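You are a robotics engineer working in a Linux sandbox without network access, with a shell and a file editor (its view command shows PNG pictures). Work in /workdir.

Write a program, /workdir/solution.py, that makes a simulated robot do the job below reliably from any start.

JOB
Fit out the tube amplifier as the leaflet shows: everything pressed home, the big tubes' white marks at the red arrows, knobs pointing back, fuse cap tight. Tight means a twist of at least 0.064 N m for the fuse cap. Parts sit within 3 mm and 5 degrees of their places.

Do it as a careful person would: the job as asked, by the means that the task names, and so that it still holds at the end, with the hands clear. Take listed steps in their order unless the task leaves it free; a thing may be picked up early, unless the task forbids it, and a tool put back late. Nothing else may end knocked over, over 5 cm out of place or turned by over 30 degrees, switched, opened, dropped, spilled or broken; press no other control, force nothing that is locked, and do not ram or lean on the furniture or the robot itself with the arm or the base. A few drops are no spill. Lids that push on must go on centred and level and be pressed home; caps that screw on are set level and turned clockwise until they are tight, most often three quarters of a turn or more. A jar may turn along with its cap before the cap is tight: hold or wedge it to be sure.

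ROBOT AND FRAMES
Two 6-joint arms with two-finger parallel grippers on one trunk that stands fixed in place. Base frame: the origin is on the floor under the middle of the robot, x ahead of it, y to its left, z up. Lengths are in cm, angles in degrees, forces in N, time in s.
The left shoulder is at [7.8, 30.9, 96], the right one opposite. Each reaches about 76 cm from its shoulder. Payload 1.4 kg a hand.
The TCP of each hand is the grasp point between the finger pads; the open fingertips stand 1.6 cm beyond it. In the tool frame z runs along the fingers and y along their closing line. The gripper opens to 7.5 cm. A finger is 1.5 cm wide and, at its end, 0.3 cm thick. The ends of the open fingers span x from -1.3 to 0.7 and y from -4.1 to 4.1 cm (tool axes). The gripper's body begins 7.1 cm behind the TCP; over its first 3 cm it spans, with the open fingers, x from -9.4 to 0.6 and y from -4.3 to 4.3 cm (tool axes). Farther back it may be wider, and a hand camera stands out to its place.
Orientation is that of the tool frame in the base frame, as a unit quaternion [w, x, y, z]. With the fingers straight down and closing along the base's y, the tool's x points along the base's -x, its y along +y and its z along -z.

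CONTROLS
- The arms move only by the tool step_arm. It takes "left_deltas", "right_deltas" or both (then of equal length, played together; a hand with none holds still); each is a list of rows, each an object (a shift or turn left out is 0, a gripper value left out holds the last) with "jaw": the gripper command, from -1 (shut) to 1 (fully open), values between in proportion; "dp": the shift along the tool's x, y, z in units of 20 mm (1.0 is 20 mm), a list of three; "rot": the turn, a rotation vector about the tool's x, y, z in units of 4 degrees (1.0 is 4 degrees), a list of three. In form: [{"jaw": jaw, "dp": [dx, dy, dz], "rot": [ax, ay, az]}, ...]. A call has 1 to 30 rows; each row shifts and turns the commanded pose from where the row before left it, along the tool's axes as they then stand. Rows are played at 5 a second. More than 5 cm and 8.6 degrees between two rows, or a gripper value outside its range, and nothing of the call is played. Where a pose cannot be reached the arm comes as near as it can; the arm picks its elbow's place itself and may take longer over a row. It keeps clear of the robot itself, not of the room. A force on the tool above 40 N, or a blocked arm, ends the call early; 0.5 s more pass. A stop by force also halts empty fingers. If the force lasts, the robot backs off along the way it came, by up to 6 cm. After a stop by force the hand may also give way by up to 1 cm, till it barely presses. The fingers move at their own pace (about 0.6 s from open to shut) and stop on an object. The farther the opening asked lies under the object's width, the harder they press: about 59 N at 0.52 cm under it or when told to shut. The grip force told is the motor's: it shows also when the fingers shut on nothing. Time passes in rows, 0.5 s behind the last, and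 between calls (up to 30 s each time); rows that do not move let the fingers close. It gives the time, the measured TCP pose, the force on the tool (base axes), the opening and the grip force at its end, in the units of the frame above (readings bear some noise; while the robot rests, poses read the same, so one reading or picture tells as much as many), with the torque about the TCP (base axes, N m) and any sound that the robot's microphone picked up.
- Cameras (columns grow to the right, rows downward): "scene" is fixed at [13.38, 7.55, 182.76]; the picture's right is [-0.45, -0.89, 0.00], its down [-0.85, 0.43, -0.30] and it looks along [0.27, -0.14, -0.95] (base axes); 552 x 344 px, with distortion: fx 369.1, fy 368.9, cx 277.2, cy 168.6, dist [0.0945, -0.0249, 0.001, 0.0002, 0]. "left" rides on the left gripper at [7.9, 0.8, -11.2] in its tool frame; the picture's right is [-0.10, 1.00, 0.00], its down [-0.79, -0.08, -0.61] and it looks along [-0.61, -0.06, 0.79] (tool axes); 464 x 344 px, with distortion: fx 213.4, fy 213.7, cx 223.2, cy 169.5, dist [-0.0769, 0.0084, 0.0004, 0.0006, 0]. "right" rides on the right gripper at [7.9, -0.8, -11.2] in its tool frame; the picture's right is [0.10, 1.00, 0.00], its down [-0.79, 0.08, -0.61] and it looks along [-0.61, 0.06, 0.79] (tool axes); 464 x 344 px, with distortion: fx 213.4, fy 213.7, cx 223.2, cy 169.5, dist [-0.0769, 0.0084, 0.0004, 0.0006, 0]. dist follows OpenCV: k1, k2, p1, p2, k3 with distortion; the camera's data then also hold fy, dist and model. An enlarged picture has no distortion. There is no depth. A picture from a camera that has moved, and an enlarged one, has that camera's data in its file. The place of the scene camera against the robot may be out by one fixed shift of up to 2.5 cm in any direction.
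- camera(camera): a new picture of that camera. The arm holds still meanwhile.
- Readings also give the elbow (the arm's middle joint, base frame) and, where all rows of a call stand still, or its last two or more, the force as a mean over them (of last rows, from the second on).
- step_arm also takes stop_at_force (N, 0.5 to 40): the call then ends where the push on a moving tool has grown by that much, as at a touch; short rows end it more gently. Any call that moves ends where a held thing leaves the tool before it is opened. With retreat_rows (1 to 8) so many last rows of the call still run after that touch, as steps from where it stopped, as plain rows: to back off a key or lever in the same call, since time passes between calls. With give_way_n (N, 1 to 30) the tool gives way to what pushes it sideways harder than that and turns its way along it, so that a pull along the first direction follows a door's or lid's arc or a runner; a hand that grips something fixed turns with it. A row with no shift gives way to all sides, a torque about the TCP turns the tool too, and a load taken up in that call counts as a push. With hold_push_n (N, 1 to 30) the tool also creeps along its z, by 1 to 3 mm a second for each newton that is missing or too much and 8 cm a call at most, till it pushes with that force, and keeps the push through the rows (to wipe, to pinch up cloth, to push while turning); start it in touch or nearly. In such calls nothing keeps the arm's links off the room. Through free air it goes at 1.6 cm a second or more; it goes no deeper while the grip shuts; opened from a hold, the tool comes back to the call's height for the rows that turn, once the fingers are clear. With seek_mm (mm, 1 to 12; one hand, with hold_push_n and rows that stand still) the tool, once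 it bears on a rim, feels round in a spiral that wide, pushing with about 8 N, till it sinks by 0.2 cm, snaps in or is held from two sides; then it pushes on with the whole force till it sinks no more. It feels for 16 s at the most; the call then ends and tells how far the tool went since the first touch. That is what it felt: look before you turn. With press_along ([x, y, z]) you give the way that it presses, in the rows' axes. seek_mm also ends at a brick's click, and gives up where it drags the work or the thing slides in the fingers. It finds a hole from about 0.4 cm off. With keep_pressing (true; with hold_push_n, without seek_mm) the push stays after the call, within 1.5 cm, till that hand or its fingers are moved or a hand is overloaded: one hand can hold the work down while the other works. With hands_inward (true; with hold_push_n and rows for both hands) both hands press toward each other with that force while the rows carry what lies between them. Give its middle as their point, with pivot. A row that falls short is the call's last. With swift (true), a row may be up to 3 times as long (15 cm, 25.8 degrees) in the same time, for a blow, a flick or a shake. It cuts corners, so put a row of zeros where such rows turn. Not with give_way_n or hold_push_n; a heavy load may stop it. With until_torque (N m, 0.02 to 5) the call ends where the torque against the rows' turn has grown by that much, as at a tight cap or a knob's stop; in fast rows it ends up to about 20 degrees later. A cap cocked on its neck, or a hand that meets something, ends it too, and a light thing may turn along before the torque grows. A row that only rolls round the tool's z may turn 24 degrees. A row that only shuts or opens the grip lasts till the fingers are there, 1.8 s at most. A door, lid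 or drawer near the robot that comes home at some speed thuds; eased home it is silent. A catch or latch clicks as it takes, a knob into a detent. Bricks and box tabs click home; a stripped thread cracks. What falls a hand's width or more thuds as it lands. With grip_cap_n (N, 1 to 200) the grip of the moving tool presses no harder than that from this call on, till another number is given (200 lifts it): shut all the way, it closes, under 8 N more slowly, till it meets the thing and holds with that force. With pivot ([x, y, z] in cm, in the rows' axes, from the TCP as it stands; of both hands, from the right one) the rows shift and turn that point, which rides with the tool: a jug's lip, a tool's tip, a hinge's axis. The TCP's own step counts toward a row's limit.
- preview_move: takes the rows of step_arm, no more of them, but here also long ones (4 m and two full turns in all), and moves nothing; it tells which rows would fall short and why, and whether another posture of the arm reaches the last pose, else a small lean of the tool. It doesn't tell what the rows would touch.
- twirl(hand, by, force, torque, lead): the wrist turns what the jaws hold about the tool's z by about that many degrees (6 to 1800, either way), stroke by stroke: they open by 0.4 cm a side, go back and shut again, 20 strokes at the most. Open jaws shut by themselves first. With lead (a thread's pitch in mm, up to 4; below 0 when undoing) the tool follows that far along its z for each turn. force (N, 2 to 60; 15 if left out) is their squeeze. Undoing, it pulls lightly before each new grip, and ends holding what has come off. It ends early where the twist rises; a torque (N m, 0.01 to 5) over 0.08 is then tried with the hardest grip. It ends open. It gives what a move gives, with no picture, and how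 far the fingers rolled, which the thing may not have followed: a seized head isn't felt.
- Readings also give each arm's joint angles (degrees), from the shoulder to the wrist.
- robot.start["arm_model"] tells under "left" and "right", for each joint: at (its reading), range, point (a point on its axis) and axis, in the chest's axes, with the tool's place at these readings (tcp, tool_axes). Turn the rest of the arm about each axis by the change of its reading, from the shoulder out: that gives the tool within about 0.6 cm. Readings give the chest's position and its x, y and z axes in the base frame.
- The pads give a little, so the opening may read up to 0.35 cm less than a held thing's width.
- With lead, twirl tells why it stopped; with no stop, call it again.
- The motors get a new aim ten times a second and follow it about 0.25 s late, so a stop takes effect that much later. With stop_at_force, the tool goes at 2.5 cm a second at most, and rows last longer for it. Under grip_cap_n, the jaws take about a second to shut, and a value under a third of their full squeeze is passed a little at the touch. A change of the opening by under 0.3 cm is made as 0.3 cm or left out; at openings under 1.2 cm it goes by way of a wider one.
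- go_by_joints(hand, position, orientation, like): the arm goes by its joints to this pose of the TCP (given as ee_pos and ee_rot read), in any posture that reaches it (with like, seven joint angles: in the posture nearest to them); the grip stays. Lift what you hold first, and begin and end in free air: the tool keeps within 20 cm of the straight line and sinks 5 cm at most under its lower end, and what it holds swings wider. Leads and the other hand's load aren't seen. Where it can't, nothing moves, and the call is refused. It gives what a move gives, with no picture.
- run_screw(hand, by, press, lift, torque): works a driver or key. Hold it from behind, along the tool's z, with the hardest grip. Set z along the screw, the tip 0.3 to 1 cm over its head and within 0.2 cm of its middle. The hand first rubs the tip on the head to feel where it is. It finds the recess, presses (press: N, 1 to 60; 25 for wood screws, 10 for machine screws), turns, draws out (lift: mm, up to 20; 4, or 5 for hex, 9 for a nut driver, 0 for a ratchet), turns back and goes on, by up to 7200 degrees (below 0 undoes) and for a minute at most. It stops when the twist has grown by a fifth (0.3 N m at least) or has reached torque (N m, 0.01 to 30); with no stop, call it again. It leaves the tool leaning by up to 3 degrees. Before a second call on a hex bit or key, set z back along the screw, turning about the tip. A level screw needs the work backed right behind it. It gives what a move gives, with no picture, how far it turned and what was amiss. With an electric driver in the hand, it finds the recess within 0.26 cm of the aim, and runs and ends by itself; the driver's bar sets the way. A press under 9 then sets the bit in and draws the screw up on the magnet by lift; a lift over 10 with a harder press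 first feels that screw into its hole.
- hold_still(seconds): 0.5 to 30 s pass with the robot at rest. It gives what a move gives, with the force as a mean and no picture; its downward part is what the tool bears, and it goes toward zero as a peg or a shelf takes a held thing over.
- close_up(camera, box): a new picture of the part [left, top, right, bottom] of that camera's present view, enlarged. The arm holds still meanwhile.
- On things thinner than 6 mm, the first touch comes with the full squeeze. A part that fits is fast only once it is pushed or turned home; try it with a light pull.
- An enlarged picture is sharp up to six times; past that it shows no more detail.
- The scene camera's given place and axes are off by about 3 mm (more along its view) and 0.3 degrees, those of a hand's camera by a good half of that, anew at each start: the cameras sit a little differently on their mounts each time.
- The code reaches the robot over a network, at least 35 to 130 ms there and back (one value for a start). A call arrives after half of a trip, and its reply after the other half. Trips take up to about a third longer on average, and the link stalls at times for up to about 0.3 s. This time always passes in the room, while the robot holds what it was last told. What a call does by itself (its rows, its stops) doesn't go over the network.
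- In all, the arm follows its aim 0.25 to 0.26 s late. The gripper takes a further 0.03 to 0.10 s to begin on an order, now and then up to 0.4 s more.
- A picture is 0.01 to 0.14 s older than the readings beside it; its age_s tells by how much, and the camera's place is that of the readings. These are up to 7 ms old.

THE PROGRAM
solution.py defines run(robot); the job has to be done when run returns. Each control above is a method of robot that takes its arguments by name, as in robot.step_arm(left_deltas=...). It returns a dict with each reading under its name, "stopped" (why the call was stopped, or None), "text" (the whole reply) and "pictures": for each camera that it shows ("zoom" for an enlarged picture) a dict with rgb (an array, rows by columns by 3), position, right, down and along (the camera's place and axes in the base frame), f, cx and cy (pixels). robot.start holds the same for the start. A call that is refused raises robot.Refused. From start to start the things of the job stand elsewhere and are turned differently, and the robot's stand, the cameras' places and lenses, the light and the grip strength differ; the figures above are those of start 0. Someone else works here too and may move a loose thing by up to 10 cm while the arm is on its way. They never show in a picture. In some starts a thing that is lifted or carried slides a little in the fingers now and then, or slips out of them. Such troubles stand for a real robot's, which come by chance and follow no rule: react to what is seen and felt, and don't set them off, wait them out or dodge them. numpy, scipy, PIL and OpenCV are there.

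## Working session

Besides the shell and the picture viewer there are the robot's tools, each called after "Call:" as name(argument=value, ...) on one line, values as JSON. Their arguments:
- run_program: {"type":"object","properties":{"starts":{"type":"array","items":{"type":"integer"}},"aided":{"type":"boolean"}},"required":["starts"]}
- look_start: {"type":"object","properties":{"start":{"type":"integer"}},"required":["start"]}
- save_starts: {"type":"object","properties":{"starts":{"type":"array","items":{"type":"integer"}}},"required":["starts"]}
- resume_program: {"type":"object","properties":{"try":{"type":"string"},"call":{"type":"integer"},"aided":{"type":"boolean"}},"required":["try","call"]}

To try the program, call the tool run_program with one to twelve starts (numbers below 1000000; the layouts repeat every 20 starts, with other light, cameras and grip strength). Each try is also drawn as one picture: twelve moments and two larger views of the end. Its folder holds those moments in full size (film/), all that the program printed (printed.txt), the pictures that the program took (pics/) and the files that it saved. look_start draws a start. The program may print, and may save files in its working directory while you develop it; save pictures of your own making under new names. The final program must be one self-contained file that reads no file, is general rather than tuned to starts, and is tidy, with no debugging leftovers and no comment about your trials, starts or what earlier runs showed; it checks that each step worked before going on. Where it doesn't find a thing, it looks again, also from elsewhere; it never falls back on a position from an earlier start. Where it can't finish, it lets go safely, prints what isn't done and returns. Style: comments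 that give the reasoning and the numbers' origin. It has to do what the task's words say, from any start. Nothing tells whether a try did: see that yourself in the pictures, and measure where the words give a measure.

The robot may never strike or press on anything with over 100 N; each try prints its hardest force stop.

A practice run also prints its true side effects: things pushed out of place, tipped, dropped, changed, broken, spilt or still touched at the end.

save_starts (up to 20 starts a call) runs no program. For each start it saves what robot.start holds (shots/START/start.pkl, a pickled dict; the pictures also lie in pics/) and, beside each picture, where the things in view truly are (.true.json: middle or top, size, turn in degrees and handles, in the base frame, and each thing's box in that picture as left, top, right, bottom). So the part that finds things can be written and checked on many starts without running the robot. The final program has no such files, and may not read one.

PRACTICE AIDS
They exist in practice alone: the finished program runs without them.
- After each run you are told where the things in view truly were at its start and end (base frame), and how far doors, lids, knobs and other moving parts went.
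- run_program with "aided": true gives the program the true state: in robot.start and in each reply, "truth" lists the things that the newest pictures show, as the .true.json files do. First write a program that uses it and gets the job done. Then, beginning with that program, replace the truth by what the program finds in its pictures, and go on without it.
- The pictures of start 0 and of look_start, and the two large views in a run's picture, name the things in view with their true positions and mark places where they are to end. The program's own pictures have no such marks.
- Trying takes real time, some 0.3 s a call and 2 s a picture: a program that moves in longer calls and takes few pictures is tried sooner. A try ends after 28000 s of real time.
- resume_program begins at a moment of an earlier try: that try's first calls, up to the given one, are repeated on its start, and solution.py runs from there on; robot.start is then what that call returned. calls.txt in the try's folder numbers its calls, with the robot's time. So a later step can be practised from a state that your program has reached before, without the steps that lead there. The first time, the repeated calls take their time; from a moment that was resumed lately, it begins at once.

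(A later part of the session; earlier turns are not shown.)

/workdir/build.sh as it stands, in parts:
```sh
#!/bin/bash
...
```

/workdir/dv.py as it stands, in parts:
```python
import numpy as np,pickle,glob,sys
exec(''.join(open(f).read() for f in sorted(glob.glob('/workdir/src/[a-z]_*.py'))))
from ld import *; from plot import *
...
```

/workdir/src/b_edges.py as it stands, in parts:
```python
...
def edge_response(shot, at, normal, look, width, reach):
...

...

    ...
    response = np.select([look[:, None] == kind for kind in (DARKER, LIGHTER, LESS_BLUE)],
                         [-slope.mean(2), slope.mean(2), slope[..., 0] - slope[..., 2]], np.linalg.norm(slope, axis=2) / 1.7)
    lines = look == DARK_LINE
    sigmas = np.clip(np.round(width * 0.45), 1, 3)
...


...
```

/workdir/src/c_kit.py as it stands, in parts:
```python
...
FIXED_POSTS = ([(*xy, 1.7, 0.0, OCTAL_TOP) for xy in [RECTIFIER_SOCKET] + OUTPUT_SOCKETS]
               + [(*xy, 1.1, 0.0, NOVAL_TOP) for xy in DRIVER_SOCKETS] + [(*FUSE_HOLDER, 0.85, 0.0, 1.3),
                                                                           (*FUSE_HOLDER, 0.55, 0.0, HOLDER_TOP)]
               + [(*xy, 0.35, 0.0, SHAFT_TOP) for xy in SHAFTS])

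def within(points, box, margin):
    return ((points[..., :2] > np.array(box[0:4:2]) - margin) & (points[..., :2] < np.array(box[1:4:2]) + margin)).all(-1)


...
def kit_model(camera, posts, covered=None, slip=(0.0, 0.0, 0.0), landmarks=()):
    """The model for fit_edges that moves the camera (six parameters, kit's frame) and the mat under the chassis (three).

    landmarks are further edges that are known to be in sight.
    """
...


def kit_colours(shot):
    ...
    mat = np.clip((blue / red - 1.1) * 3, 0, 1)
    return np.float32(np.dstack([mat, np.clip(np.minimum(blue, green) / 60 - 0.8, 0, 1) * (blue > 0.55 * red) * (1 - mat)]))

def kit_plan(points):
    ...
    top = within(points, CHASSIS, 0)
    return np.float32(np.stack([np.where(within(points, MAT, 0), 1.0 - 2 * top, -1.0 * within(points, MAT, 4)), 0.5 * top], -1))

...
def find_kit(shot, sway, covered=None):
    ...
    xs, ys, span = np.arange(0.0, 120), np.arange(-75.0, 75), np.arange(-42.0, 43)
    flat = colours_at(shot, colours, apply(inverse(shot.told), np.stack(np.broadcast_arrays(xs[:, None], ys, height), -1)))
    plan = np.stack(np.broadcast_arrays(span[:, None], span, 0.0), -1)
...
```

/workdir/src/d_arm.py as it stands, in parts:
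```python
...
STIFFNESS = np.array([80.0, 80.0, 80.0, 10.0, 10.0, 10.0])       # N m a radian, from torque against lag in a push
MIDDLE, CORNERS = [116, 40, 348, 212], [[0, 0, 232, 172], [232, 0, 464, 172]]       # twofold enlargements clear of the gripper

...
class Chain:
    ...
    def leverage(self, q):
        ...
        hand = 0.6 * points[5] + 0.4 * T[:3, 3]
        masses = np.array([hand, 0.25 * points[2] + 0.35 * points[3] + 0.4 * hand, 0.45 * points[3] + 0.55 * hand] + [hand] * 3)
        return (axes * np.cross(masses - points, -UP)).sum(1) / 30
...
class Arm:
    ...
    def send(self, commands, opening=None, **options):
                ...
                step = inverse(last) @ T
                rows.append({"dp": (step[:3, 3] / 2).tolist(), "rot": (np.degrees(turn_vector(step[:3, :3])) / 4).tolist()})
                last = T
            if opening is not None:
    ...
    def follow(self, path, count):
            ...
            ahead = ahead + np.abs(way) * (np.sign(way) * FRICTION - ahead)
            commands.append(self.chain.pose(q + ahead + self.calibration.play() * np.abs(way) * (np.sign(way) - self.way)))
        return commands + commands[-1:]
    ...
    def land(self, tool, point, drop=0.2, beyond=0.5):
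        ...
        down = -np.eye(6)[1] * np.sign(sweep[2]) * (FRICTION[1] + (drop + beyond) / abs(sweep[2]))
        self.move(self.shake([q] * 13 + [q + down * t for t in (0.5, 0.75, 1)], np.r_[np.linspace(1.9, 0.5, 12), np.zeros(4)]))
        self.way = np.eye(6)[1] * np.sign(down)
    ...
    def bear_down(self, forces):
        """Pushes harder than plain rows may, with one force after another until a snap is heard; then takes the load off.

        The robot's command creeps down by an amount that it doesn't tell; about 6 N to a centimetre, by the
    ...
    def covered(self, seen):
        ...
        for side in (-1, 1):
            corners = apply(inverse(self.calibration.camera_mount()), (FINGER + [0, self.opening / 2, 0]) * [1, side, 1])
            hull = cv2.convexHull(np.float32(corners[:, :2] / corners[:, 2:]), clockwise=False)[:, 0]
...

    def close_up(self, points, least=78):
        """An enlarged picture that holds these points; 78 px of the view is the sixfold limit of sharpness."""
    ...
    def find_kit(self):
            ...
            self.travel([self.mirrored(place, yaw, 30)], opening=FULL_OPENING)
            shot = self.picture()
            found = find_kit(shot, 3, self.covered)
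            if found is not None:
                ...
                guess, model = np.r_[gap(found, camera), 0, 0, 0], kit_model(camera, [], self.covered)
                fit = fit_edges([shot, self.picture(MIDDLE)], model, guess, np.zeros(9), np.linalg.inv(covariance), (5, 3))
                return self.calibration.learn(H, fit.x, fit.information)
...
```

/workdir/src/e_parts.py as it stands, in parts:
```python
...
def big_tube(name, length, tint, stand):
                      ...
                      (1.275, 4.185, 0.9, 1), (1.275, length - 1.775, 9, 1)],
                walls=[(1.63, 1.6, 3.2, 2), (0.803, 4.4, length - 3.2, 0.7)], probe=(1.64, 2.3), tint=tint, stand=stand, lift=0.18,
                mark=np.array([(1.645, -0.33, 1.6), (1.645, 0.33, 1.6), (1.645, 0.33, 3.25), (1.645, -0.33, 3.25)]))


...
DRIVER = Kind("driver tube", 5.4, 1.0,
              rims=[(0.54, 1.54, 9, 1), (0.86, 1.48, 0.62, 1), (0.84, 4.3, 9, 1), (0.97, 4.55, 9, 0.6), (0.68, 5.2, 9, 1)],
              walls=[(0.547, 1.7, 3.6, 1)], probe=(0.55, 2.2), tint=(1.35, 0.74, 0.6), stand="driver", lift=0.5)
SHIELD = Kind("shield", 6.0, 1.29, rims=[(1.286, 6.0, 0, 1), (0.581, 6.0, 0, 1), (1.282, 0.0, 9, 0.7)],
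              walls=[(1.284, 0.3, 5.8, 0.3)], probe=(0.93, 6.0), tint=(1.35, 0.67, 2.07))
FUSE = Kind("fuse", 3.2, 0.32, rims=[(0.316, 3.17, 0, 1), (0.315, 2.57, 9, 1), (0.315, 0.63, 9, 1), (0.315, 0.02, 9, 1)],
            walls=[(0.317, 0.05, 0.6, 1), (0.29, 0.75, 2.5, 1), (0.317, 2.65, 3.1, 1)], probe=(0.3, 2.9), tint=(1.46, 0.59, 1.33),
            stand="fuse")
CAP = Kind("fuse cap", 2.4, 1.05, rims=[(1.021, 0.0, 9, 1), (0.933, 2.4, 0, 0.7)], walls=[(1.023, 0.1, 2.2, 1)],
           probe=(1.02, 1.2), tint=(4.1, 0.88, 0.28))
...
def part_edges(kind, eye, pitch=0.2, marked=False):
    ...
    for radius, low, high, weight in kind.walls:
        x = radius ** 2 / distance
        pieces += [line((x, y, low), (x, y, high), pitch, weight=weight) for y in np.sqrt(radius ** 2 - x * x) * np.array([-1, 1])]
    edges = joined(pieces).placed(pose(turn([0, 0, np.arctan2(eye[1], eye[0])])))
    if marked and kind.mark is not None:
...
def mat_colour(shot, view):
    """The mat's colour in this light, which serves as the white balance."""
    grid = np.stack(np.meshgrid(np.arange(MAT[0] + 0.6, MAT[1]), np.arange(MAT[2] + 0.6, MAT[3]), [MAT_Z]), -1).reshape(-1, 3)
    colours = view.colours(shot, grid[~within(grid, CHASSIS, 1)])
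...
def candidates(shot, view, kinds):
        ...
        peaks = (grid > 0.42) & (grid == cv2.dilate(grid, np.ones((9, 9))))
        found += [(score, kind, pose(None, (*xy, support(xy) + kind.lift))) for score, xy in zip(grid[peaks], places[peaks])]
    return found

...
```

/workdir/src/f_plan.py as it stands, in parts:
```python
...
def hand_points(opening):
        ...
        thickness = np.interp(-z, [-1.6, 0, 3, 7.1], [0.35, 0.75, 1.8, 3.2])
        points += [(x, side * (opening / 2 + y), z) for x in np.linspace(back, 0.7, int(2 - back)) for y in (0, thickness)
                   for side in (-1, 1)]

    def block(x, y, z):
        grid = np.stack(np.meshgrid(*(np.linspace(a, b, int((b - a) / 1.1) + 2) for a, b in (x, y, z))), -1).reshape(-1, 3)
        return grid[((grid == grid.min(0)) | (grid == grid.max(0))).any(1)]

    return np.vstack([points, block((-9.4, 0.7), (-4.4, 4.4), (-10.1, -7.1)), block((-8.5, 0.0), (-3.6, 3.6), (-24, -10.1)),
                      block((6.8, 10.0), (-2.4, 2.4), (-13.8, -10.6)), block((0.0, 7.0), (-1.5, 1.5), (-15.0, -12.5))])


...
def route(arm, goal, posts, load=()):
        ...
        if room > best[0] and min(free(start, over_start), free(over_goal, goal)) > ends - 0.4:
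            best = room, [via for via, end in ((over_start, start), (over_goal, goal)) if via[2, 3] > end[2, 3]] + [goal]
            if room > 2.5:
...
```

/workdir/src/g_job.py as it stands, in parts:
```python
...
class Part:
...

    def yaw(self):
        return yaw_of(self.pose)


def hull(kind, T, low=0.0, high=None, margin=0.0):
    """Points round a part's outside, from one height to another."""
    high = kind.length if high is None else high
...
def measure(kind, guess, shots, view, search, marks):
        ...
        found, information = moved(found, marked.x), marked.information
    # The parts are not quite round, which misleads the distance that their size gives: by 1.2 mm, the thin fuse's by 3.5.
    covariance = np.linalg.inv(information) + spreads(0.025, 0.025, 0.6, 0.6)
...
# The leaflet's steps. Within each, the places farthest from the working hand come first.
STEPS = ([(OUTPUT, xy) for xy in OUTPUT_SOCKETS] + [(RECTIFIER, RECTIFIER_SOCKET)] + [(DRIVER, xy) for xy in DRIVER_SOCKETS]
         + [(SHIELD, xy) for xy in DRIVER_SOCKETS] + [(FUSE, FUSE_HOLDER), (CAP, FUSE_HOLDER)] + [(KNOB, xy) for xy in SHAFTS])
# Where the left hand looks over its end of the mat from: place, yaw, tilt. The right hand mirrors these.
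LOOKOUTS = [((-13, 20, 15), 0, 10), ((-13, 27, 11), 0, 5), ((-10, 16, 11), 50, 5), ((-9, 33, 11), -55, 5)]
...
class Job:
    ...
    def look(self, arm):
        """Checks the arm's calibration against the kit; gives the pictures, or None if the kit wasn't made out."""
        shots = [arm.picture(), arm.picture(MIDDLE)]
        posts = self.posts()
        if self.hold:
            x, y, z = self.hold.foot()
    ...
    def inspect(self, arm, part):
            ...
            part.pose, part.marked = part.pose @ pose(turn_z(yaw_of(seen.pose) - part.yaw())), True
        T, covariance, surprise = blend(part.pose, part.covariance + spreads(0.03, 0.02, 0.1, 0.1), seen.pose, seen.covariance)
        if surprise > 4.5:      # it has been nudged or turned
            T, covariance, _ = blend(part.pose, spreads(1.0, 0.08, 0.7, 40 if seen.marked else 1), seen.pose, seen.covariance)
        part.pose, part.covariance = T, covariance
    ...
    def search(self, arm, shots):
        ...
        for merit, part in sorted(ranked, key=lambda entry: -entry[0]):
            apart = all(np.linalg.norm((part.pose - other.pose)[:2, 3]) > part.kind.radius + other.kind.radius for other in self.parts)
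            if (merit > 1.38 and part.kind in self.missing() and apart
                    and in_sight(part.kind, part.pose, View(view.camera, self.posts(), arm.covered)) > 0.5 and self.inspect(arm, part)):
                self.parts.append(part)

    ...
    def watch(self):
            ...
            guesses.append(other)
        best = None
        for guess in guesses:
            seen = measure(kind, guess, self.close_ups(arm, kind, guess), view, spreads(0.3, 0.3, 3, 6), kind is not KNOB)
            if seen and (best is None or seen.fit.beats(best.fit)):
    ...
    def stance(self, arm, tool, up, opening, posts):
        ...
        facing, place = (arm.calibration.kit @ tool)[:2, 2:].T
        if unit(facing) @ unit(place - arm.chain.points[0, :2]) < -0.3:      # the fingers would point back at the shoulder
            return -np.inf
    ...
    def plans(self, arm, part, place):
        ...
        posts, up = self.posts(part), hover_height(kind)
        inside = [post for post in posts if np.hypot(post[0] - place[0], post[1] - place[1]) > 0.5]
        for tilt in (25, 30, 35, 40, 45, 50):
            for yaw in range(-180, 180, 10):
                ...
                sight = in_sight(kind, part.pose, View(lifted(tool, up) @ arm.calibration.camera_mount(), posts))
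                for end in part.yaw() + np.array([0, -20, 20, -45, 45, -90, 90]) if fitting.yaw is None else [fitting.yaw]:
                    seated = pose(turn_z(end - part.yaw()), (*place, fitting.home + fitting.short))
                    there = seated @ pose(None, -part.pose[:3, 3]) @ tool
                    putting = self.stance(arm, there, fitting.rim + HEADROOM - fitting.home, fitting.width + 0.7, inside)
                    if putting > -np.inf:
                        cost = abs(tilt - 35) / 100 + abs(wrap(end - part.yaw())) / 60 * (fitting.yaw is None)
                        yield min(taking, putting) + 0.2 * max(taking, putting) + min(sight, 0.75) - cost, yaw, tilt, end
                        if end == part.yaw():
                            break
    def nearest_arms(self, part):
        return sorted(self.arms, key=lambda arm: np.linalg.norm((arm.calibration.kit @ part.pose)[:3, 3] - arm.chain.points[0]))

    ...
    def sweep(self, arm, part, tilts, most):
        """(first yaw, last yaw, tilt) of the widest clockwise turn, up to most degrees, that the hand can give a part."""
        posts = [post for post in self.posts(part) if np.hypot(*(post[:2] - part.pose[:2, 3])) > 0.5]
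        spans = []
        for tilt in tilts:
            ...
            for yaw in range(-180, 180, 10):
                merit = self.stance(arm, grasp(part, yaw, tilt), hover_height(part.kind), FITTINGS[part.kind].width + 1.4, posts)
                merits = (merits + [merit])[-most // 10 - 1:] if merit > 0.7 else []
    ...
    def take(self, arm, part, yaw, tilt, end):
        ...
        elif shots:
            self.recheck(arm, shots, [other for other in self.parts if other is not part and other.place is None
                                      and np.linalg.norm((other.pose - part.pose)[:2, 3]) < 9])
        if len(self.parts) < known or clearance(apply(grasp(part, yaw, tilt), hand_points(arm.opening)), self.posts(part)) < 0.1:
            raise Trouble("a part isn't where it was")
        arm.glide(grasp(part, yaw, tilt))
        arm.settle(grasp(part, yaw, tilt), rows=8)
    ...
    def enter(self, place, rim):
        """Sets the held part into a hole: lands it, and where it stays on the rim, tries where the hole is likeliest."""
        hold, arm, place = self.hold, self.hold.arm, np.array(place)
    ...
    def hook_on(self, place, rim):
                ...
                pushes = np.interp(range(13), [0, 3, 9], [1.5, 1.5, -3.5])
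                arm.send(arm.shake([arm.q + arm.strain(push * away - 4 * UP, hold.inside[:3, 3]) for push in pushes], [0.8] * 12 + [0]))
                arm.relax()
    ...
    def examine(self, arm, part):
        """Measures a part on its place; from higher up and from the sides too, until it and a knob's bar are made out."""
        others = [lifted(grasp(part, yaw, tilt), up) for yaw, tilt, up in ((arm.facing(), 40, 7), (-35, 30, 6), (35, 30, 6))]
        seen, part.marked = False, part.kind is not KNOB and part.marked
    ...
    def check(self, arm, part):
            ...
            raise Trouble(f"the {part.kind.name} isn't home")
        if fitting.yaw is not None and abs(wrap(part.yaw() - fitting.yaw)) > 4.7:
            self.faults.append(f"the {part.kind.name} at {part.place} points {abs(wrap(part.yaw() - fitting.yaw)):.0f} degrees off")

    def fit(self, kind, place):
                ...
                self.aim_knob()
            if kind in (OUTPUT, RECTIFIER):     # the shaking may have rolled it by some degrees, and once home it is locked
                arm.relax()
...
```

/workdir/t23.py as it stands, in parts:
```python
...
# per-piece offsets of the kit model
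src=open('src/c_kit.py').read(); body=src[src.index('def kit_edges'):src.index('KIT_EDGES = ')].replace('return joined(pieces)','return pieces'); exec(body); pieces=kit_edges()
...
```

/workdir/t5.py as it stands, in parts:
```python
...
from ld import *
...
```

```bash
cd /workdir && cat t46.py && cat devlog.py && cat x1.py && cat mock.py
```

```text
import sys,pickle,numpy as np,cv2,glob,copy
from ld import rgb,load
exec(''.join(open(f).read() for f in sorted(glob.glob('src/[a-z]_*.py'))))
np.set_printoptions(precision=2,suppress=True,linewidth=200)
def told(p): return pose(Rotation.from_matrix(np.array([p['right'],p['down'],p['along']]).T).as_matrix(),p['position'])
def rd(o,s): w,x,y,z=o[s+'_ee_rot']; return pose(Rotation.from_quat([x,y,z,w]).as_matrix(),o[s+'_ee_pos'])
for r in sys.argv[1:]:
    L=load(r); M={s:inverse(rd(L[0][2],s))@told(L[0][2]['pictures'][s]) for s in('left','right')}; last=L[0][2]; E=[]; out=[]
    for j,(n,k,o) in enumerate(L):
        if n=='step_arm': last=o
        if n=='camera':
            s=k['camera']; keys=list(o); g=[gap(told(list(L[j+i][2]['pictures'].values())[0])@inverse(M[s]),rd(last,s))[:3] for i in(0,1)]; E.append(np.linalg.norm(g[1]))
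            if E[-1]>.12: out.append('%.0f %s %s'%(last['clock'],*g))
    print(r,np.percentile(E,[50,90,97]),out)
print(keys)

import pickle,time,traceback
np.set_printoptions(linewidth=200,suppress=True,precision=2)
KIT0=np.array([58,0,80.36])
TR=[]; G={'depth':0}
def tr(*a): TR.append('%6.1f '%G['robot'].clock+'  '*G['depth']+' '.join(str(x) for x in a))
class Log:
    def __init__(s,robot):
        s.r=robot; s.start=robot.start; s.Refused=robot.Refused; s.log=[('start',{},s.strip(robot.start))]; s.n=0; s.last=robot.start; s.clock=0.; G['robot']=s; s.pics=0
    def strip(s,r):
        o={k:v for k,v in r.items()}; o['pictures']={k:dict(v) for k,v in r.get('pictures',{}).items()}
        for v in o['pictures'].values(): v['png']=cv2.imencode('.png',v.pop('rgb'))[1].tobytes()
        return o
    def __getattr__(s,n):
        def f(**k):
            r=getattr(s.r,n)(**k); s.n+=1; s.last=r; s.clock=r.get('clock',s.clock); s.log.append((n,k,s.strip(r))); s.pics+=n!='step_arm'
            if r.get('stopped') or r.get('heard'): tr('!!',s.n,r.get('stopped'),r.get('heard'),k.get('hold_push_n',''))
            return r
        return f
    def note(s,**k): s.log.append(('note',pickle.loads(pickle.dumps(k)),{}))
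    def save(s):
        pickle.dump(s.log,open('log.pkl','wb')); open('trace.txt','w').write('\n'.join(TR)+'\n')
def deg(g): return np.r_[g[:3],np.degrees(g[3:])]
TNAME={'output tube':'output tube','rectifier tube':'rectifier tube','driver tube':'driver tube','shield':'tube shield','fuse':'cartridge fuse','fuse cap':'fuse cap','knob':'pointer knob'}
def truth(kind,T):
    """estimate minus truth: foot xyz, yaw; true tilt"""
    L=G['robot'].last.get('truth'); c=apply(T,[0,0,kind.length/2]); best=None
    for t in L if isinstance(L,list) else []:
        d=c-(np.array(t['centre'])-KIT0)
        if t['name']==TNAME[kind.name] and (best is None or np.linalg.norm(d)<np.linalg.norm(best[0])): best=d,t
    if best is None: return ''
    d,t=best; y=wrap(np.degrees(np.arctan2(T[1,0],T[0,0]))-t['yaw']-(90 if kind is KNOB else 270))
    return 'err %s %s tilt %s'%(d,'yaw %.1f'%y if kind.mark is not None else 'tyaw %s'%t['yaw'],t['tilt'])
def ps(T): return '%s y%.1f t%.1f'%(T[:3,3],np.degrees(np.arctan2(T[1,0],T[0,0])),np.degrees(np.arccos(min(T[2,2],1))))
def hook(cls,name,after=None,before=None,nest=False):
    f=getattr(cls,name) if cls else globals()[name]
    def g(*a,**k):
        if before: before(*a,**k)
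        G['depth']+=nest
        try: r=f(*a,**k)
        except Trouble as e:
            if not hasattr(e,'seen'): e.seen=1; tr('TROUBLE',name,e)
            raise
        finally: G['depth']-=nest
        if after: after(r,*a,**k)
        return r
    setattr(cls,name,g) if cls else globals().__setitem__(name,g)
def _fe(r,*a,**k): G['fit']=r
hook(None,'fit_edges',_fe); hook(None,'locate_edges',_fe)
def _bl(r,*a): G.setdefault('surprise',[]).append(round(float(r[2]),1))
hook(None,'blend',_bl)
def _me(r,*a,**k): G['meas']=r; G['surprise']=[]; G['shares']=G.get('shares',[])[-1:]+[r and round(r.fit.share,2)]; G['nm']=G.get('nm',0)+1
hook(None,'measure',_me)
def fs(): return 'sh %.2f/%d'%(G['fit'].share,G['fit'].hits)
def _pre(j,arm): G['pre']=arm.tool()
def _look(r,j,arm):
    G['inn']=deg(gap(arm.tool(),G['pre'])); G['robot'].note(tag='look',camera=arm.camera(),tool=arm.tool(),opening=arm.opening,side=arm.side,posts=j.posts(),clock=G['robot'].clock)
    if r is None or np.abs(G['inn'][:3]).max()>.25 or G['fit'].share<.7: tr('look',r is not None,fs(),'inn',G['inn'])
hook(Job,'look',_look,_pre)
def _ins(r,j,arm,part,*a,**k):
    G['robot'].note(tag='inspect',camera=arm.camera(),tool=arm.tool(),opening=arm.opening,side=arm.side,kind=part.kind.name,pose=part.pose,ok=r,posts=j.posts(part),clock=G['robot'].clock)
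    tr('inspect',part.kind.name,r,fs(),G['surprise'],'M' if G['meas'] and G['meas'].marked else '-',ps(part.pose),truth(part.kind,part.pose))
hook(Job,'inspect',_ins)
def _wa(r,j):
    h=j.hold; G['robot'].note(tag='watch',camera=h.arm.camera(),tool=h.arm.tool(),opening=h.arm.opening,side=h.arm.side,kind=h.part.kind.name,pose=h.pose(),posts=j.posts(),clock=G['robot'].clock)
    tr('watch',fs(),G['shares'] if G['nm']>1 else '','SLID' if h.slid else '',G['surprise'],'M' if G['meas'] and G['meas'].marked else '-',ps(h.pose()),truth(h.part.kind,h.pose()),'| raw',G['meas'] and deg(gap(G['meas'].pose,h.pose())))
hook(Job,'watch',_wa,lambda j:G.update(nm=0))
hook(Job,'fit',before=lambda j,kind,place:(G.update(job=j,place=place),tr('=====',kind.name,place,'call',G['robot'].n)))
hook(Job,'choose',lambda r,*a:tr('choose',r and (ps(r[1].pose),r[0].side,r[2:])))
hook(Job,'sweep',lambda r,*a:tr('sweep',r))
for _n in('check','hook_on','enter','screw','recover','set_down','turn_round'): hook(Job,_n)
hook(Job,'recover',before=lambda j:tr('RECOVER'))
hook(Arm,'grip',before=lambda a,o,f=None:G.get('job') and o>3.3 and o<3.4 and tr('M',a.moment,'F',a.force,a.opening,truth(CAP,a.tool()@pose(None,(0,0,2)))))
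hook(Job,'survey_from',before=lambda j,arm,l:tr('survey',arm.side,l))
hook(Job,'take',lambda r,j,arm,*a:tr('taken',arm.opening,'inside',j.hold.inside[:3,3]))
def _ft(tag):
    def f(r,arm,*a,**k):
        h=G.get('job') and G['job'].hold
        if h: tr(tag,h.foot()-[*G['place'],0],'F',arm.force)
    return f
hook(Arm,'land',_ft('land')); hook(Arm,'aim',_ft(' aim'))
hook(Job,'press',lambda r,j:tr('pressed','snap' in j.hold.arm.sounds,'slip',j.hold.arm.calibration.x[-3:]*[1,1,57]))
def _ls(arm,way,gain):
    d=arm.commanded_angles()-arm.q-way*FRICTION
    if (np.abs(d)>FRICTION+np.radians(1.2)).any(): tr('RESYNC',np.degrees(d))
hook(Job,'bar',lambda r,*a:tr('bar %.1f'%r)); hook(Arm,'recall',before=_ls); hook(Arm,'bear_down',_ft('bore'))
def dev(robot,body):
    robot=Log(robot); t=time.process_time()
    try: body(robot)
    except Exception: tr(traceback.format_exc()); print(traceback.format_exc()[-100:])
    finally: tr('END calls',robot.n,'pics',robot.pics,'cpu',round(time.process_time()-t)); robot.save()
_run=run
def run(robot): dev(robot,_run)
"""kinematic dry run of solution.py (vision stubbed)"""
import pickle,sys,os,time,numpy as np
exec(compile(open('/workdir/solution.py').read(),'solution.py','exec'))
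os.makedirs('/tmp/mock',exist_ok=True); os.chdir('/tmp/mock')
TRUE=[(OUTPUT,-12.5,22.5,130),(OUTPUT,-12.5,30,200),(RECTIFIER,-5,30,215),(FUSE,-4.5,21.5,0),(CAP,2,24,0)]+[(DRIVER,1.5,y,0) for y in(-21.5,-26.7,-31.9)]+[(SHIELD,-6,y,0) for y in(-21.1,-26.7,-32.3)]+[(KNOB,-14.3,y,a+90) for y,a in zip((-12.8,-18.6,-24.4,-30.2),(-65,-130,-25,-105))]
M={}
def _search(j,arm,shots):
    M['job']=j
    for k,x,y,a in TRUE:
        if (y>0)==(arm.side=='left') and k in j.missing():
            p=Part(k,pose(turn_z(a),(x,y,-4.96+k.lift))); p.marked=k.mark is not None; j.parts.append(p)
Job.search=_search; Arm.locate=lambda *a:True
if len(sys.argv)>2:
    def find_kit(shot,sway,covered=None): return None if sway<1 else inverse(pose(None,(58,0,80.46)))@M["r"].cam
    _pic=Arm.picture
    def _p(a,box=None): M["r"]=a; a.cam=a.calibration.kit@a.camera(); return _pic(a,box)
    Arm.picture=_p
def measure(kind,guess,*a,**k): G['meas']=None; G['surprise']=[]; G['shares']=[]; return Sighting(guess,spreads(.05,.05,1,1),True,Fit(0,0,.9,90))
def slid_pose(kind,guess,*a): return guess
if 'G' not in globals(): G={}
class R:
    class Refused(Exception): pass
    def __init__(s):
        s.start=pickle.load(open('/workdir/shots/%s/start.pkl'%(sys.argv[1:] or [0])[0],'rb')); s.r={k:v for k,v in s.start.items() if k not in('pictures','arm_model','truth')}; s.r['stopped']=None
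        chest=pose(np.array(s.start["chest axes"],float).T,s.start["chest position"]); s.ch={k:Chain(s.start['arm_model'][k],chest) for k in('left','right')}
        s.q={k:c.rest for k,c in s.ch.items()}; s.C={k:c.pose(c.rest) for k,c in s.ch.items()}
    def step_arm(s,**k):
        heard={}; M['strokes']=M.get('strokes',0)+(k.get('grip_cap_n')==40)
        for side in s.ch:
            if side+'_deltas' not in k: continue
            assert 1<=len(k[side+'_deltas'])<=30
            for r in k[side+'_deltas']:
                assert np.linalg.norm(r['dp'])<=2.5 and np.linalg.norm(r['rot'])<=2.15
                s.C[side]=s.C[side]@pose(turn(np.radians(r['rot'])*4),np.array(r['dp'])*2); s.r['clock']+=.2
                j=M.get('job'); C=s.C[side]
                q=s.ch[side].solve(C,s.q[side])
                if q is None: print('MOCK out of reach')
                else:
                    f=FRICTION*.9; s.q[side]=np.clip(s.q[side],q-f,q+f)
                if 'jaw' in r:
                    w=0
                    if j:
                        p=j.hold.part if j.hold else min(j.parts,key=lambda p:np.linalg.norm(p.pose[:3,3]+FITTINGS[p.kind].grip*UP-j.working.tool()[:3,3])); w=FITTINGS[p.kind].width
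                    s.r[side+'_gripper_width']=max(w,(r['jaw']+1)*3.75)
            if j and j.hold and j.working:
                a=j.working; z=(a.calibration.tool(s.q[side],a.way)@j.hold.inside)[:3,3]; h=FITTINGS[j.hold.part.kind].home
                if z[2]>h+.3: M['z']=z
                if (j.hold.part.place or abs(z[1])<17 and z[0]>-10) and z[2]<h-.3:
                    heard={'heard':'snap'}; s.q[side]=a.motors(j.hold.tool(min([p for _,p in STEPS],key=lambda p:np.linalg.norm(p-M.get('z',z)[:2])),h))
            T=s.ch[side].pose(s.q[side]); x,y,z,w=Rotation.from_matrix(T[:3,:3]).as_quat(); s.r[side+'_ee_rot']=[w,x,y,z]; s.r[side+'_ee_pos']=list(T[:3,3])
            a=np.zeros(7); a[s.ch[side].joints]=np.degrees(s.q[side]); s.r[side+'_joint angles']=list(a)
            s.r[side+'_moment']=[0,0,.2 if M.get('strokes',0)>9 else .03]
            if 'hold_push_n' in k: s.C[side]=T
        s.r['clock']+=.5
        return dict(s.r,pictures={},**heard)
    def camera(s,camera): s.r['clock']+=.5; return dict(pictures={camera:dict(s.start['pictures'][camera],rgb=s.start['pictures'][camera]['rgb']*(camera=='scene'))})
    def close_up(s,camera,box): return dict(pictures={'zoom':s.camera(camera)['pictures'][camera]})
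    def __getattr__(s,n): return lambda **k: dict(s.r,pictures={})
t=time.time(); run(R()); print('mock time',time.time()-t)
```

```bash
cd /workdir && python3 - <<'E'
import re
p='src/d_arm.py'; s=open(p).read()
s=s.replace('''    def close_up(self, points, least=78):''','''    def pictures(self):
        """The whole view and its middle, taken at rest: after a long move the soft arm may still be sinking."""
        for _ in range(3):
            shots = [self.picture(), self.picture(MIDDLE)]
            expected = self.reading @ self.calibration.mount
            if all(np.linalg.norm((shot.told - expected)[:3, 3]) < 0.22 for shot in shots):      # 0.1 cm is usual
                break
            self.send([self.command] * 2)
        return shots

    def close_up(self, points, least=78):''')
s=s.replace('''            shot = self.picture()
            found = find_kit(shot, 3, self.covered)''','''            shots = self.pictures()
            found = find_kit(shots[0], 3, self.covered)''')
s=s.replace('fit = fit_edges([shot, self.picture(MIDDLE)], model, guess,','fit = fit_edges(shots, model, guess,')
open(p,'w').write(s)
p='src/g_job.py'; s=open(p).read()
s=s.replace('''        shots = [arm.picture(), arm.picture(MIDDLE)]
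        posts = self.posts()
''','''        shots, posts = arm.pictures(), self.posts()
''')
open(p,'w').write(s)
p='mock.py'; s=open(p).read()
s=s.replace("""return dict(pictures={camera:dict(s.start['pictures'][camera],rgb=""","""return dict(pictures={camera:dict(s.start['pictures'][camera],position=s.cam(camera),rgb=""")
s=s.replace("""    def close_up(s""","""    def cam(s,c):
        def rd(o): w,x,y,z=o[c+'_ee_rot']; return pose(Rotation.from_quat([x,y,z,w]).as_matrix(),o[c+'_ee_pos'])
        return apply(rd(s.r)@inverse(rd(s.start)),s.start['pictures'][c]['position'])
    def close_up(s""")
open(p,'w').write(s)
E
python3 t46.py $(ls -d runs/031_* | head -4 | xargs -n1 basename) 2>&1 | cut -c1-420; cat ld.py | head -20
```

```text
031_start114 [0.07 0.11 0.14] ['90 [-0.06  0.05 -0.09] [-0.07  0.05 -0.12]', '137 [-0.11  0.06 -0.04] [-0.11  0.07 -0.05]', '461 [-0.09  0.01 -0.16] [-0.13 -0.   -0.25]', '630 [-0.06  0.11  0.01] [-0.06  0.11  0.01]', '973 [-0.12 -0.05 -0.02] [-0.11 -0.05 -0.02]', '988 [-0.11 -0.07  0.01] [-0.11 -0.08  0.03]', '1017 [-0.13 -0.05  0.03] [-0.13 -0.05  0.03]', '1080 [-0.11 -0.06 -0.01] [-0.12 -0.06 -0.01]']
031_start118 [0.06 0.09 0.11] ['166 [-0.14  0.01 -0.11] [-0.14 -0.   -0.1 ]', '350 [ 0.03 -0.1  -0.05] [ 0.03 -0.11 -0.05]']
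031_start132 [0.07 0.1  0.14] ['120 [-0.05  0.12 -0.05] [-0.05  0.12 -0.05]', '126 [-0.    0.11 -0.05] [ 0.    0.13 -0.04]', '543 [-0.11 -0.06 -0.07] [-0.14 -0.02 -0.13]', '600 [-0.1   0.06 -0.03] [-0.1   0.06 -0.03]', '631 [-0.06  0.11 -0.04] [-0.06  0.11 -0.03]', '1098 [-0.1  -0.01 -0.02] [-0.15 -0.04 -0.08]']
031_start145 [0.07 0.11 0.14] ['229 [-0.03  0.06  0.  ] [-0.02  0.13  0.04]', '382 [ 0.09 -0.   -0.03] [ 0.12 -0.11 -0.01]', '413 [0.   0.05 0.01] [-0.04  0.12  0.04]', '539 [0.08 0.03 0.1 ] [ 0.13 -0.07  0.08]', '651 [-0.07  0.08  0.01] [-0.05  0.12 -0.01]', '669 [-0.1  -0.   -0.06] [-0.12 -0.   -0.1 ]', '1004 [ 0.08 -0.05  0.05] [ 0.09 -0.06  0.06]']
['stopped', 'text', 'taken', 'truth', 'pictures']
import pickle,cv2,numpy as np
def load(run):
    L=pickle.load(open(f'/workdir/runs/{run}/log.pkl','rb'))
    return L
def rgb(p): return cv2.imdecode(np.frombuffer(p['png'],np.uint8),cv2.IMREAD_COLOR)
def views(run):
    """list of dict(hand, reading, pics[]) one per rest pose"""
    L=load(run); V=[]; r=L[0][2]; cur=None; cmd=None
    for n,k,o in L[1:]:
        if n=='note': cmd=k.get('cmd',cmd); continue
        if n in('camera','close_up'):
            if cur is None or cur['cam']!=k['camera']:
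                cur=dict(cam=k['camera'],r=r,pics=[],cmd=cmd); V.append(cur)
            p=list(o['pictures'].values())[0]; p['rgb']=rgb(p); cur['pics'].append(p)
        elif 'left_ee_pos' in o: r=o; cur=None
    return V,L[0][2]
def sheet(ims,out,cols=4,scale=1,labels=None):
    h=max(i.shape[0] for i in ims);w=max(i.shape[1] for i in ims)
    rows=(len(ims)+cols-1)//cols; W=np.zeros((rows*h,cols*w,3),np.uint8)
    for k,i in enumerate(ims):
```

```bash
cd /workdir && ./build.sh x1.py && OMP_NUM_THREADS=1 timeout 550 python3 mock.py 2>&1 | tail -5; tail -3 /tmp/mock/trace.txt; grep -c TROUBLE /tmp/mock/trace.txt
```

```text
All parts are home and the fuse cap is tight.
mock time 133.04565286636353
 819.4  aim [-0.    0.01  0.27] F [ 0.5  1.1 -0.7]
 822.4 inspect knob True sh 0.87/670 [0.0] - [ -6.6  -12.     0.27] y-0.0 t0.0 
 828.0 END calls 598 pics 317 cpu 133
0
```

```bash
cd /workdir && rm -rf /tmp/src_ctx8 && cp -r src /tmp/src_ctx8 && awk 'length>120{printf "%s:%d:%d\n", FILENAME, FNR, length}' src/*.py | sed 's/src\///' | tr '\n' ' '; python3 -m pyflakes --version 2>&1 | head -1; python3 -m pycodestyle --version 2>&1 | head -1
```

```text
b_edges.py:100:125 c_kit.py:29:122 c_kit.py:86:121 c_kit.py:109:124 c_kit.py:115:128 c_kit.py:131:123 d_arm.py:13:127 d_arm.py:72:128 d_arm.py:223:124 d_arm.py:285:123 d_arm.py:328:127 d_arm.py:351:122 d_arm.py:375:121 e_parts.py:25:131 e_parts.py:32:123 e_parts.py:36:121 e_parts.py:37:130 e_parts.py:74:131 e_parts.py:139:126 e_parts.py:168:125 f_plan.py:12:122 f_plan.py:16:123 f_plan.py:19:124 f_plan.py:75:121 g_job.py:59:122 g_job.py:139:124 g_job.py:140:127 g_job.py:232:127 g_job.py:234:126 g_job.py:269:135 g_job.py:271:136 g_job.py:304:122 g_job.py:315:123 g_job.py:336:123 g_job.py:339:121 g_job.py:342:121 g_job.py:347:128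 g_job.py:362:122 g_job.py:368:129 g_job.py:388:129 g_job.py:412:121 g_job.py:460:136 g_job.py:573:122 g_job.py:574:125 g_job.py:612:132 g_job.py:636:124 
python3.13: No module named pyflakes
python3.13: No module named pycodestyle
```

```bash
cd /workdir && cat > /tmp/tidy.py <<'E'
def rep(f, pairs):
    p='/workdir/src/'+f; s=open(p).read()
    for a,b in pairs:
        assert s.count(a)==1,(f,a,s.count(a))
        s=s.replace(a,b)
    open(p,'w').write(s)
rep('b_edges.py',[('''                         [-slope.mean(2), slope.mean(2), slope[..., 0] - slope[..., 2]], np.linalg.norm(slope, axis=2) / 1.7)''',
'''                         [-slope.mean(2), slope.mean(2), slope[..., 0] - slope[..., 2]],
                         np.linalg.norm(slope, axis=2) / 1.7)''')])
rep('c_kit.py',[
('''    return ((points[..., :2] > np.array(box[0:4:2]) - margin) & (points[..., :2] < np.array(box[1:4:2]) + margin)).all(-1)''',
'''    xy = points[..., :2]
    return ((xy > np.array(box[0:4:2]) - margin) & (xy < np.array(box[1:4:2]) + margin)).all(-1)'''),
('''    """The model for fit_edges that moves the camera (six parameters, kit's frame) and the mat under the chassis (three).

    landmarks are further edges that are known to be in sight.''','''    """The model for fit_edges. Six parameters move the camera (kit's frame), three the mat under the chassis.

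    landmarks are further edges that are known to be in sight.'''),
('''    return np.float32(np.dstack([mat, np.clip(np.minimum(blue, green) / 60 - 0.8, 0, 1) * (blue > 0.55 * red) * (1 - mat)]))''',
'''    pale = np.clip(np.minimum(blue, green) / 60 - 0.8, 0, 1) * (blue > 0.55 * red) * (1 - mat)
    return np.float32(np.dstack([mat, pale]))'''),
('''    return np.float32(np.stack([np.where(within(points, MAT, 0), 1.0 - 2 * top, -1.0 * within(points, MAT, 4)), 0.5 * top], -1))''',
'''    mat = np.where(within(points, MAT, 0), 1.0 - 2 * top, -1.0 * within(points, MAT, 4))
    return np.float32(np.stack([mat, 0.5 * top], -1))'''),
('''    flat = colours_at(shot, colours, apply(inverse(shot.told), np.stack(np.broadcast_arrays(xs[:, None], ys, height), -1)))''',
'''    table = np.stack(np.broadcast_arrays(xs[:, None], ys, height), -1)
    flat = colours_at(shot, colours, apply(inverse(shot.told), table))'''),
('''               + [(*xy, 1.1, 0.0, NOVAL_TOP) for xy in DRIVER_SOCKETS] + [(*FUSE_HOLDER, 0.85, 0.0, 1.3),
                                                                           (*FUSE_HOLDER, 0.55, 0.0, HOLDER_TOP)]
''','''               + [(*xy, 1.1, 0.0, NOVAL_TOP) for xy in DRIVER_SOCKETS]
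               + [(*FUSE_HOLDER, 0.85, 0.0, 1.3), (*FUSE_HOLDER, 0.55, 0.0, HOLDER_TOP)]
'''),
])
rep('d_arm.py',[
('''MIDDLE, CORNERS = [116, 40, 348, 212], [[0, 0, 232, 172], [232, 0, 464, 172]]       # twofold enlargements clear of the gripper''',
'''# Boxes for twofold enlargements that are clear of the gripper.
MIDDLE, CORNERS = [116, 40, 348, 212], [[0, 0, 232, 172], [232, 0, 464, 172]]'''),
('''        masses = np.array([hand, 0.25 * points[2] + 0.35 * points[3] + 0.4 * hand, 0.45 * points[3] + 0.55 * hand] + [hand] * 3)''',
'''        masses = np.array([hand, 0.25 * points[2] + 0.35 * points[3] + 0.4 * hand, 0.45 * points[3] + 0.55 * hand,
                           hand, hand, hand])'''),
('''                rows.append({"dp": (step[:3, 3] / 2).tolist(), "rot": (np.degrees(turn_vector(step[:3, :3])) / 4).tolist()})''',
'''                rows.append({"dp": (step[:3, 3] / 2).tolist(),
                             "rot": (np.degrees(turn_vector(step[:3, :3])) / 4).tolist()})'''),
('''            commands.append(self.chain.pose(q + ahead + self.calibration.play() * np.abs(way) * (np.sign(way) - self.way)))''',
'''            play = self.calibration.play() * np.abs(way) * (np.sign(way) - self.way)
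            commands.append(self.chain.pose(q + ahead + play))'''),
('''        self.move(self.shake([q] * 13 + [q + down * t for t in (0.5, 0.75, 1)], np.r_[np.linspace(1.9, 0.5, 12), np.zeros(4)]))''',
'''        aims = [q] * 13 + [q + down * t for t in (0.5, 0.75, 1)]
        self.move(self.shake(aims, np.r_[np.linspace(1.9, 0.5, 12), np.zeros(4)]))'''),
('''        """Pushes harder than plain rows may, with one force after another until a snap is heard; then takes the load off.
''','''        """Pushes harder than plain rows may, with one force after another until a snap is heard; then lets up.
'''),
('''            corners = apply(inverse(self.calibration.camera_mount()), (FINGER + [0, self.opening / 2, 0]) * [1, side, 1])''',
'''            finger = (FINGER + [0, self.opening / 2, 0]) * [1, side, 1]
            corners = apply(inverse(self.calibration.camera_mount()), finger)'''),
])
rep('e_parts.py',[
('''                walls=[(1.63, 1.6, 3.2, 2), (0.803, 4.4, length - 3.2, 0.7)], probe=(1.64, 2.3), tint=tint, stand=stand, lift=0.18,
''','''                walls=[(1.63, 1.6, 3.2, 2), (0.803, 4.4, length - 3.2, 0.7)],
                probe=(1.64, 2.3), tint=tint, stand=stand, lift=0.18,
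'''),
('''              rims=[(0.54, 1.54, 9, 1), (0.86, 1.48, 0.62, 1), (0.84, 4.3, 9, 1), (0.97, 4.55, 9, 0.6), (0.68, 5.2, 9, 1)],''',
'''              rims=[(0.54, 1.54, 9, 1), (0.86, 1.48, 0.62, 1), (0.84, 4.3, 9, 1), (0.97, 4.55, 9, 0.6),
                    (0.68, 5.2, 9, 1)],'''),
('''FUSE = Kind("fuse", 3.2, 0.32, rims=[(0.316, 3.17, 0, 1), (0.315, 2.57, 9, 1), (0.315, 0.63, 9, 1), (0.315, 0.02, 9, 1)],
            walls=[(0.317, 0.05, 0.6, 1), (0.29, 0.75, 2.5, 1), (0.317, 2.65, 3.1, 1)], probe=(0.3, 2.9), tint=(1.46, 0.59, 1.33),
            stand="fuse")''','''FUSE = Kind("fuse", 3.2, 0.32,
            rims=[(0.316, 3.17, 0, 1), (0.315, 2.57, 9, 1), (0.315, 0.63, 9, 1), (0.315, 0.02, 9, 1)],
            walls=[(0.317, 0.05, 0.6, 1), (0.29, 0.75, 2.5, 1), (0.317, 2.65, 3.1, 1)],
            probe=(0.3, 2.9), tint=(1.46, 0.59, 1.33), stand="fuse")'''),
('''        x = radius ** 2 / distance
        pieces += [line((x, y, low), (x, y, high), pitch, weight=weight) for y in np.sqrt(radius ** 2 - x * x) * np.array([-1, 1])]''',
'''        x = radius ** 2 / distance
        half = np.sqrt(radius ** 2 - x * x)
        pieces += [line((x, y, low), (x, y, high), pitch, weight=weight) for y in (-half, half)]'''),
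('''    grid = np.stack(np.meshgrid(np.arange(MAT[0] + 0.6, MAT[1]), np.arange(MAT[2] + 0.6, MAT[3]), [MAT_Z]), -1).reshape(-1, 3)''',
'''    xs, ys = np.arange(MAT[0] + 0.6, MAT[1]), np.arange(MAT[2] + 0.6, MAT[3])
    grid = np.stack(np.meshgrid(xs, ys, [MAT_Z]), -1).reshape(-1, 3)'''),
('''        found += [(score, kind, pose(None, (*xy, support(xy) + kind.lift))) for score, xy in zip(grid[peaks], places[peaks])]''',
'''        found += [(score, kind, pose(None, (*xy, support(xy) + kind.lift)))
                  for score, xy in zip(grid[peaks], places[peaks])]'''),
])
rep('f_plan.py',[
('''        points += [(x, side * (opening / 2 + y), z) for x in np.linspace(back, 0.7, int(2 - back)) for y in (0, thickness)
                   for side in (-1, 1)]''','''        points += [(x, side * (opening / 2 + y), z)
                   for x in np.linspace(back, 0.7, int(2 - back)) for y in (0, thickness) for side in (-1, 1)]'''),
('''        grid = np.stack(np.meshgrid(*(np.linspace(a, b, int((b - a) / 1.1) + 2) for a, b in (x, y, z))), -1).reshape(-1, 3)''',
'''        ticks = [np.linspace(a, b, int((b - a) / 1.1) + 2) for a, b in (x, y, z)]
        grid = np.stack(np.meshgrid(*ticks), -1).reshape(-1, 3)'''),
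('''    return np.vstack([points, block((-9.4, 0.7), (-4.4, 4.4), (-10.1, -7.1)), block((-8.5, 0.0), (-3.6, 3.6), (-24, -10.1)),
''','''    return np.vstack([points,
                      block((-9.4, 0.7), (-4.4, 4.4), (-10.1, -7.1)), block((-8.5, 0.0), (-3.6, 3.6), (-24, -10.1)),
'''),
('''            best = room, [via for via, end in ((over_start, start), (over_goal, goal)) if via[2, 3] > end[2, 3]] + [goal]''',
'''            vias = [via for via, end in ((over_start, start), (over_goal, goal)) if via[2, 3] > end[2, 3]]
            best = room, vias + [goal]'''),
])
rep('g_job.py',[
('''    # The parts are not quite round, which misleads the distance that their size gives: by 1.2 mm, the thin fuse's by 3.5.''',
'''    # The parts are not quite round, so their size gives the distance only to 1.2 mm; the thin fuse's to 3.5 mm.'''),
('''STEPS = ([(OUTPUT, xy) for xy in OUTPUT_SOCKETS] + [(RECTIFIER, RECTIFIER_SOCKET)] + [(DRIVER, xy) for xy in DRIVER_SOCKETS]
         + [(SHIELD, xy) for xy in DRIVER_SOCKETS] + [(FUSE, FUSE_HOLDER), (CAP, FUSE_HOLDER)] + [(KNOB, xy) for xy in SHAFTS])''',
'''STEPS = ([(OUTPUT, xy) for xy in OUTPUT_SOCKETS] + [(RECTIFIER, RECTIFIER_SOCKET)]
         + [(DRIVER, xy) for xy in DRIVER_SOCKETS] + [(SHIELD, xy) for xy in DRIVER_SOCKETS]
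         + [(FUSE, FUSE_HOLDER), (CAP, FUSE_HOLDER)] + [(KNOB, xy) for xy in SHAFTS])'''),
('''        T, covariance, surprise = blend(part.pose, part.covariance + spreads(0.03, 0.02, 0.1, 0.1), seen.pose, seen.covariance)
        if surprise > 4.5:      # it has been nudged or turned
            T, covariance, _ = blend(part.pose, spreads(1.0, 0.08, 0.7, 40 if seen.marked else 1), seen.pose, seen.covariance)''',
'''        prior = part.covariance + spreads(0.03, 0.02, 0.1, 0.1)
        T, covariance, surprise = blend(part.pose, prior, seen.pose, seen.covariance)
        if surprise > 4.5:      # it has been nudged or turned
            prior = spreads(1.0, 0.08, 0.7, 40 if seen.marked else 1)
            T, covariance, _ = blend(part.pose, prior, seen.pose, seen.covariance)'''),
('''            apart = all(np.linalg.norm((part.pose - other.pose)[:2, 3]) > part.kind.radius + other.kind.radius for other in self.parts)
            if (merit > 1.38 and part.kind in self.missing() and apart
                    and in_sight(part.kind, part.pose, View(view.camera, self.posts(), arm.covered)) > 0.5 and self.inspect(arm, part)):
                self.parts.append(part)''','''            apart = all(part.distance(other) > part.kind.radius + other.kind.radius for other in self.parts)
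            if merit > 1.38 and part.kind in self.missing() and apart:
                view = View(view.camera, self.posts(), arm.covered)
                if in_sight(part.kind, part.pose, view) > 0.5 and self.inspect(arm, part):
                    self.parts.append(part)'''),
('''    def yaw(self):
        return yaw_of(self.pose)
''','''    def yaw(self):
        return yaw_of(self.pose)

    def distance(self, other):
        return np.linalg.norm((self.pose - other.pose)[:2, 3])
'''),
('''        best = None
        for guess in guesses:
            seen = measure(kind, guess, self.close_ups(arm, kind, guess), view, spreads(0.3, 0.3, 3, 6), kind is not KNOB)''',
'''        best, search = None, spreads(0.3, 0.3, 3, 6)
        for guess in guesses:
            seen = measure(kind, guess, self.close_ups(arm, kind, guess), view, search, kind is not KNOB)'''),
('''        if unit(facing) @ unit(place - arm.chain.points[0, :2]) < -0.3:      # the fingers would point back at the shoulder''',
'''        if unit(facing) @ unit(place - arm.chain.points[0, :2]) < -0.3:     # the fingers would point at the shoulder'''),
('''        inside = [post for post in posts if np.hypot(post[0] - place[0], post[1] - place[1]) > 0.5]
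''','''        around = [post for post in posts if np.hypot(post[0] - place[0], post[1] - place[1]) > 0.5]
        ends = part.yaw() + np.array([0, -20, 20, -45, 45, -90, 90]) if fitting.yaw is None else [fitting.yaw]
        descent = fitting.rim + HEADROOM - fitting.home
'''),
('''                for end in part.yaw() + np.array([0, -20, 20, -45, 45, -90, 90]) if fitting.yaw is None else [fitting.yaw]:
''','''                for end in ends:
'''),
('''                    putting = self.stance(arm, there, fitting.rim + HEADROOM - fitting.home, fitting.width + 0.7, inside)
''','''                    putting = self.stance(arm, there, descent, fitting.width + 0.7, around)
'''),
('''                        yield min(taking, putting) + 0.2 * max(taking, putting) + min(sight, 0.75) - cost, yaw, tilt, end
''','''                        merit = min(taking, putting) + 0.2 * max(taking, putting) + min(sight, 0.75) - cost
                        yield merit, yaw, tilt, end
'''),
('''        return sorted(self.arms, key=lambda arm: np.linalg.norm((arm.calibration.kit @ part.pose)[:3, 3] - arm.chain.points[0]))''',
'''        def from_shoulder(arm):
            return np.linalg.norm((arm.calibration.kit @ part.pose)[:3, 3] - arm.chain.points[0])
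        return sorted(self.arms, key=from_shoulder)'''),
('''        """(first yaw, last yaw, tilt) of the widest clockwise turn, up to most degrees, that the hand can give a part."""
        posts = [post for post in self.posts(part) if np.hypot(*(post[:2] - part.pose[:2, 3])) > 0.5]
        spans = []''','''        """(first yaw, last yaw, tilt) of the widest clockwise turn, up to most degrees, that a part can be given."""
        posts = [post for post in self.posts(part) if np.hypot(*(post[:2] - part.pose[:2, 3])) > 0.5]
        spans, opening = [], FITTINGS[part.kind].width + 1.4'''),
('''hover_height(part.kind), FITTINGS[part.kind].width + 1.4, posts)''','''hover_height(part.kind), opening, posts)'''),
('''            self.recheck(arm, shots, [other for other in self.parts if other is not part and other.place is None
                                      and np.linalg.norm((other.pose - part.pose)[:2, 3]) < 9])
        if len(self.parts) < known or clearance(apply(grasp(part, yaw, tilt), hand_points(arm.opening)), self.posts(part)) < 0.1:
''','''            self.recheck(arm, shots, [other for other in self.parts
                                      if other is not part and other.place is None and part.distance(other) < 9])
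        room = clearance(apply(grasp(part, yaw, tilt), hand_points(arm.opening)), self.posts(part))
        if len(self.parts) < known or room < 0.1:
'''),
('''        """Sets the held part into a hole: lands it, and where it stays on the rim, tries where the hole is likeliest."""''',
'''        """Sets the held part into a hole: lands it, and if it stays on the rim, tries where the hole is likeliest."""'''),
('''                arm.send(arm.shake([arm.q + arm.strain(push * away - 4 * UP, hold.inside[:3, 3]) for push in pushes], [0.8] * 12 + [0]))''',
'''                aims = [arm.q + arm.strain(push * away - 4 * UP, hold.inside[:3, 3]) for push in pushes]
                arm.send(arm.shake(aims, [0.8] * 12 + [0]))'''),
('''        """Measures a part on its place; from higher up and from the sides too, until it and a knob's bar are made out."""
        others = [lifted(grasp(part, yaw, tilt), up) for yaw, tilt, up in ((arm.facing(), 40, 7), (-35, 30, 6), (35, 30, 6))]''',
'''        """Measures a part on its place; also from above and from the sides, until it and a knob's bar are made out."""
        others = [lifted(grasp(part, yaw, tilt), up)
                  for yaw, tilt, up in ((arm.facing(), 40, 7), (-35, 30, 6), (35, 30, 6))]'''),
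('''        if fitting.yaw is not None and abs(wrap(part.yaw() - fitting.yaw)) > 4.7:
            self.faults.append(f"the {part.kind.name} at {part.place} points {abs(wrap(part.yaw() - fitting.yaw)):.0f} degrees off")''',
'''        off = 0.0 if fitting.yaw is None else abs(wrap(part.yaw() - fitting.yaw))
        if off > 4.7:
            self.faults.append(f"the {part.kind.name} at {part.place} points {off:.0f} degrees off")'''),
('''            if kind in (OUTPUT, RECTIFIER):     # the shaking may have rolled it by some degrees, and once home it is locked''',
'''            if kind in (OUTPUT, RECTIFIER):     # the shaking may have rolled it a little, and once home it is locked'''),
])
E
python3 /tmp/tidy.py && awk 'length>120{printf "%s:%d:%d\n", FILENAME, FNR, length}' src/*.py; ./build.sh x1.py && OMP_NUM_THREADS=1 timeout 550 python3 mock.py 32 hand 2>&1 | tail -5; tail -1 /tmp/mock/trace.txt; grep -c TROUBLE /tmp/mock/trace.txt
```

```text
All parts are home and the fuse cap is tight.
mock time 132.44408631324768
 840.5 END calls 607 pics 322 cpu 132
0
```

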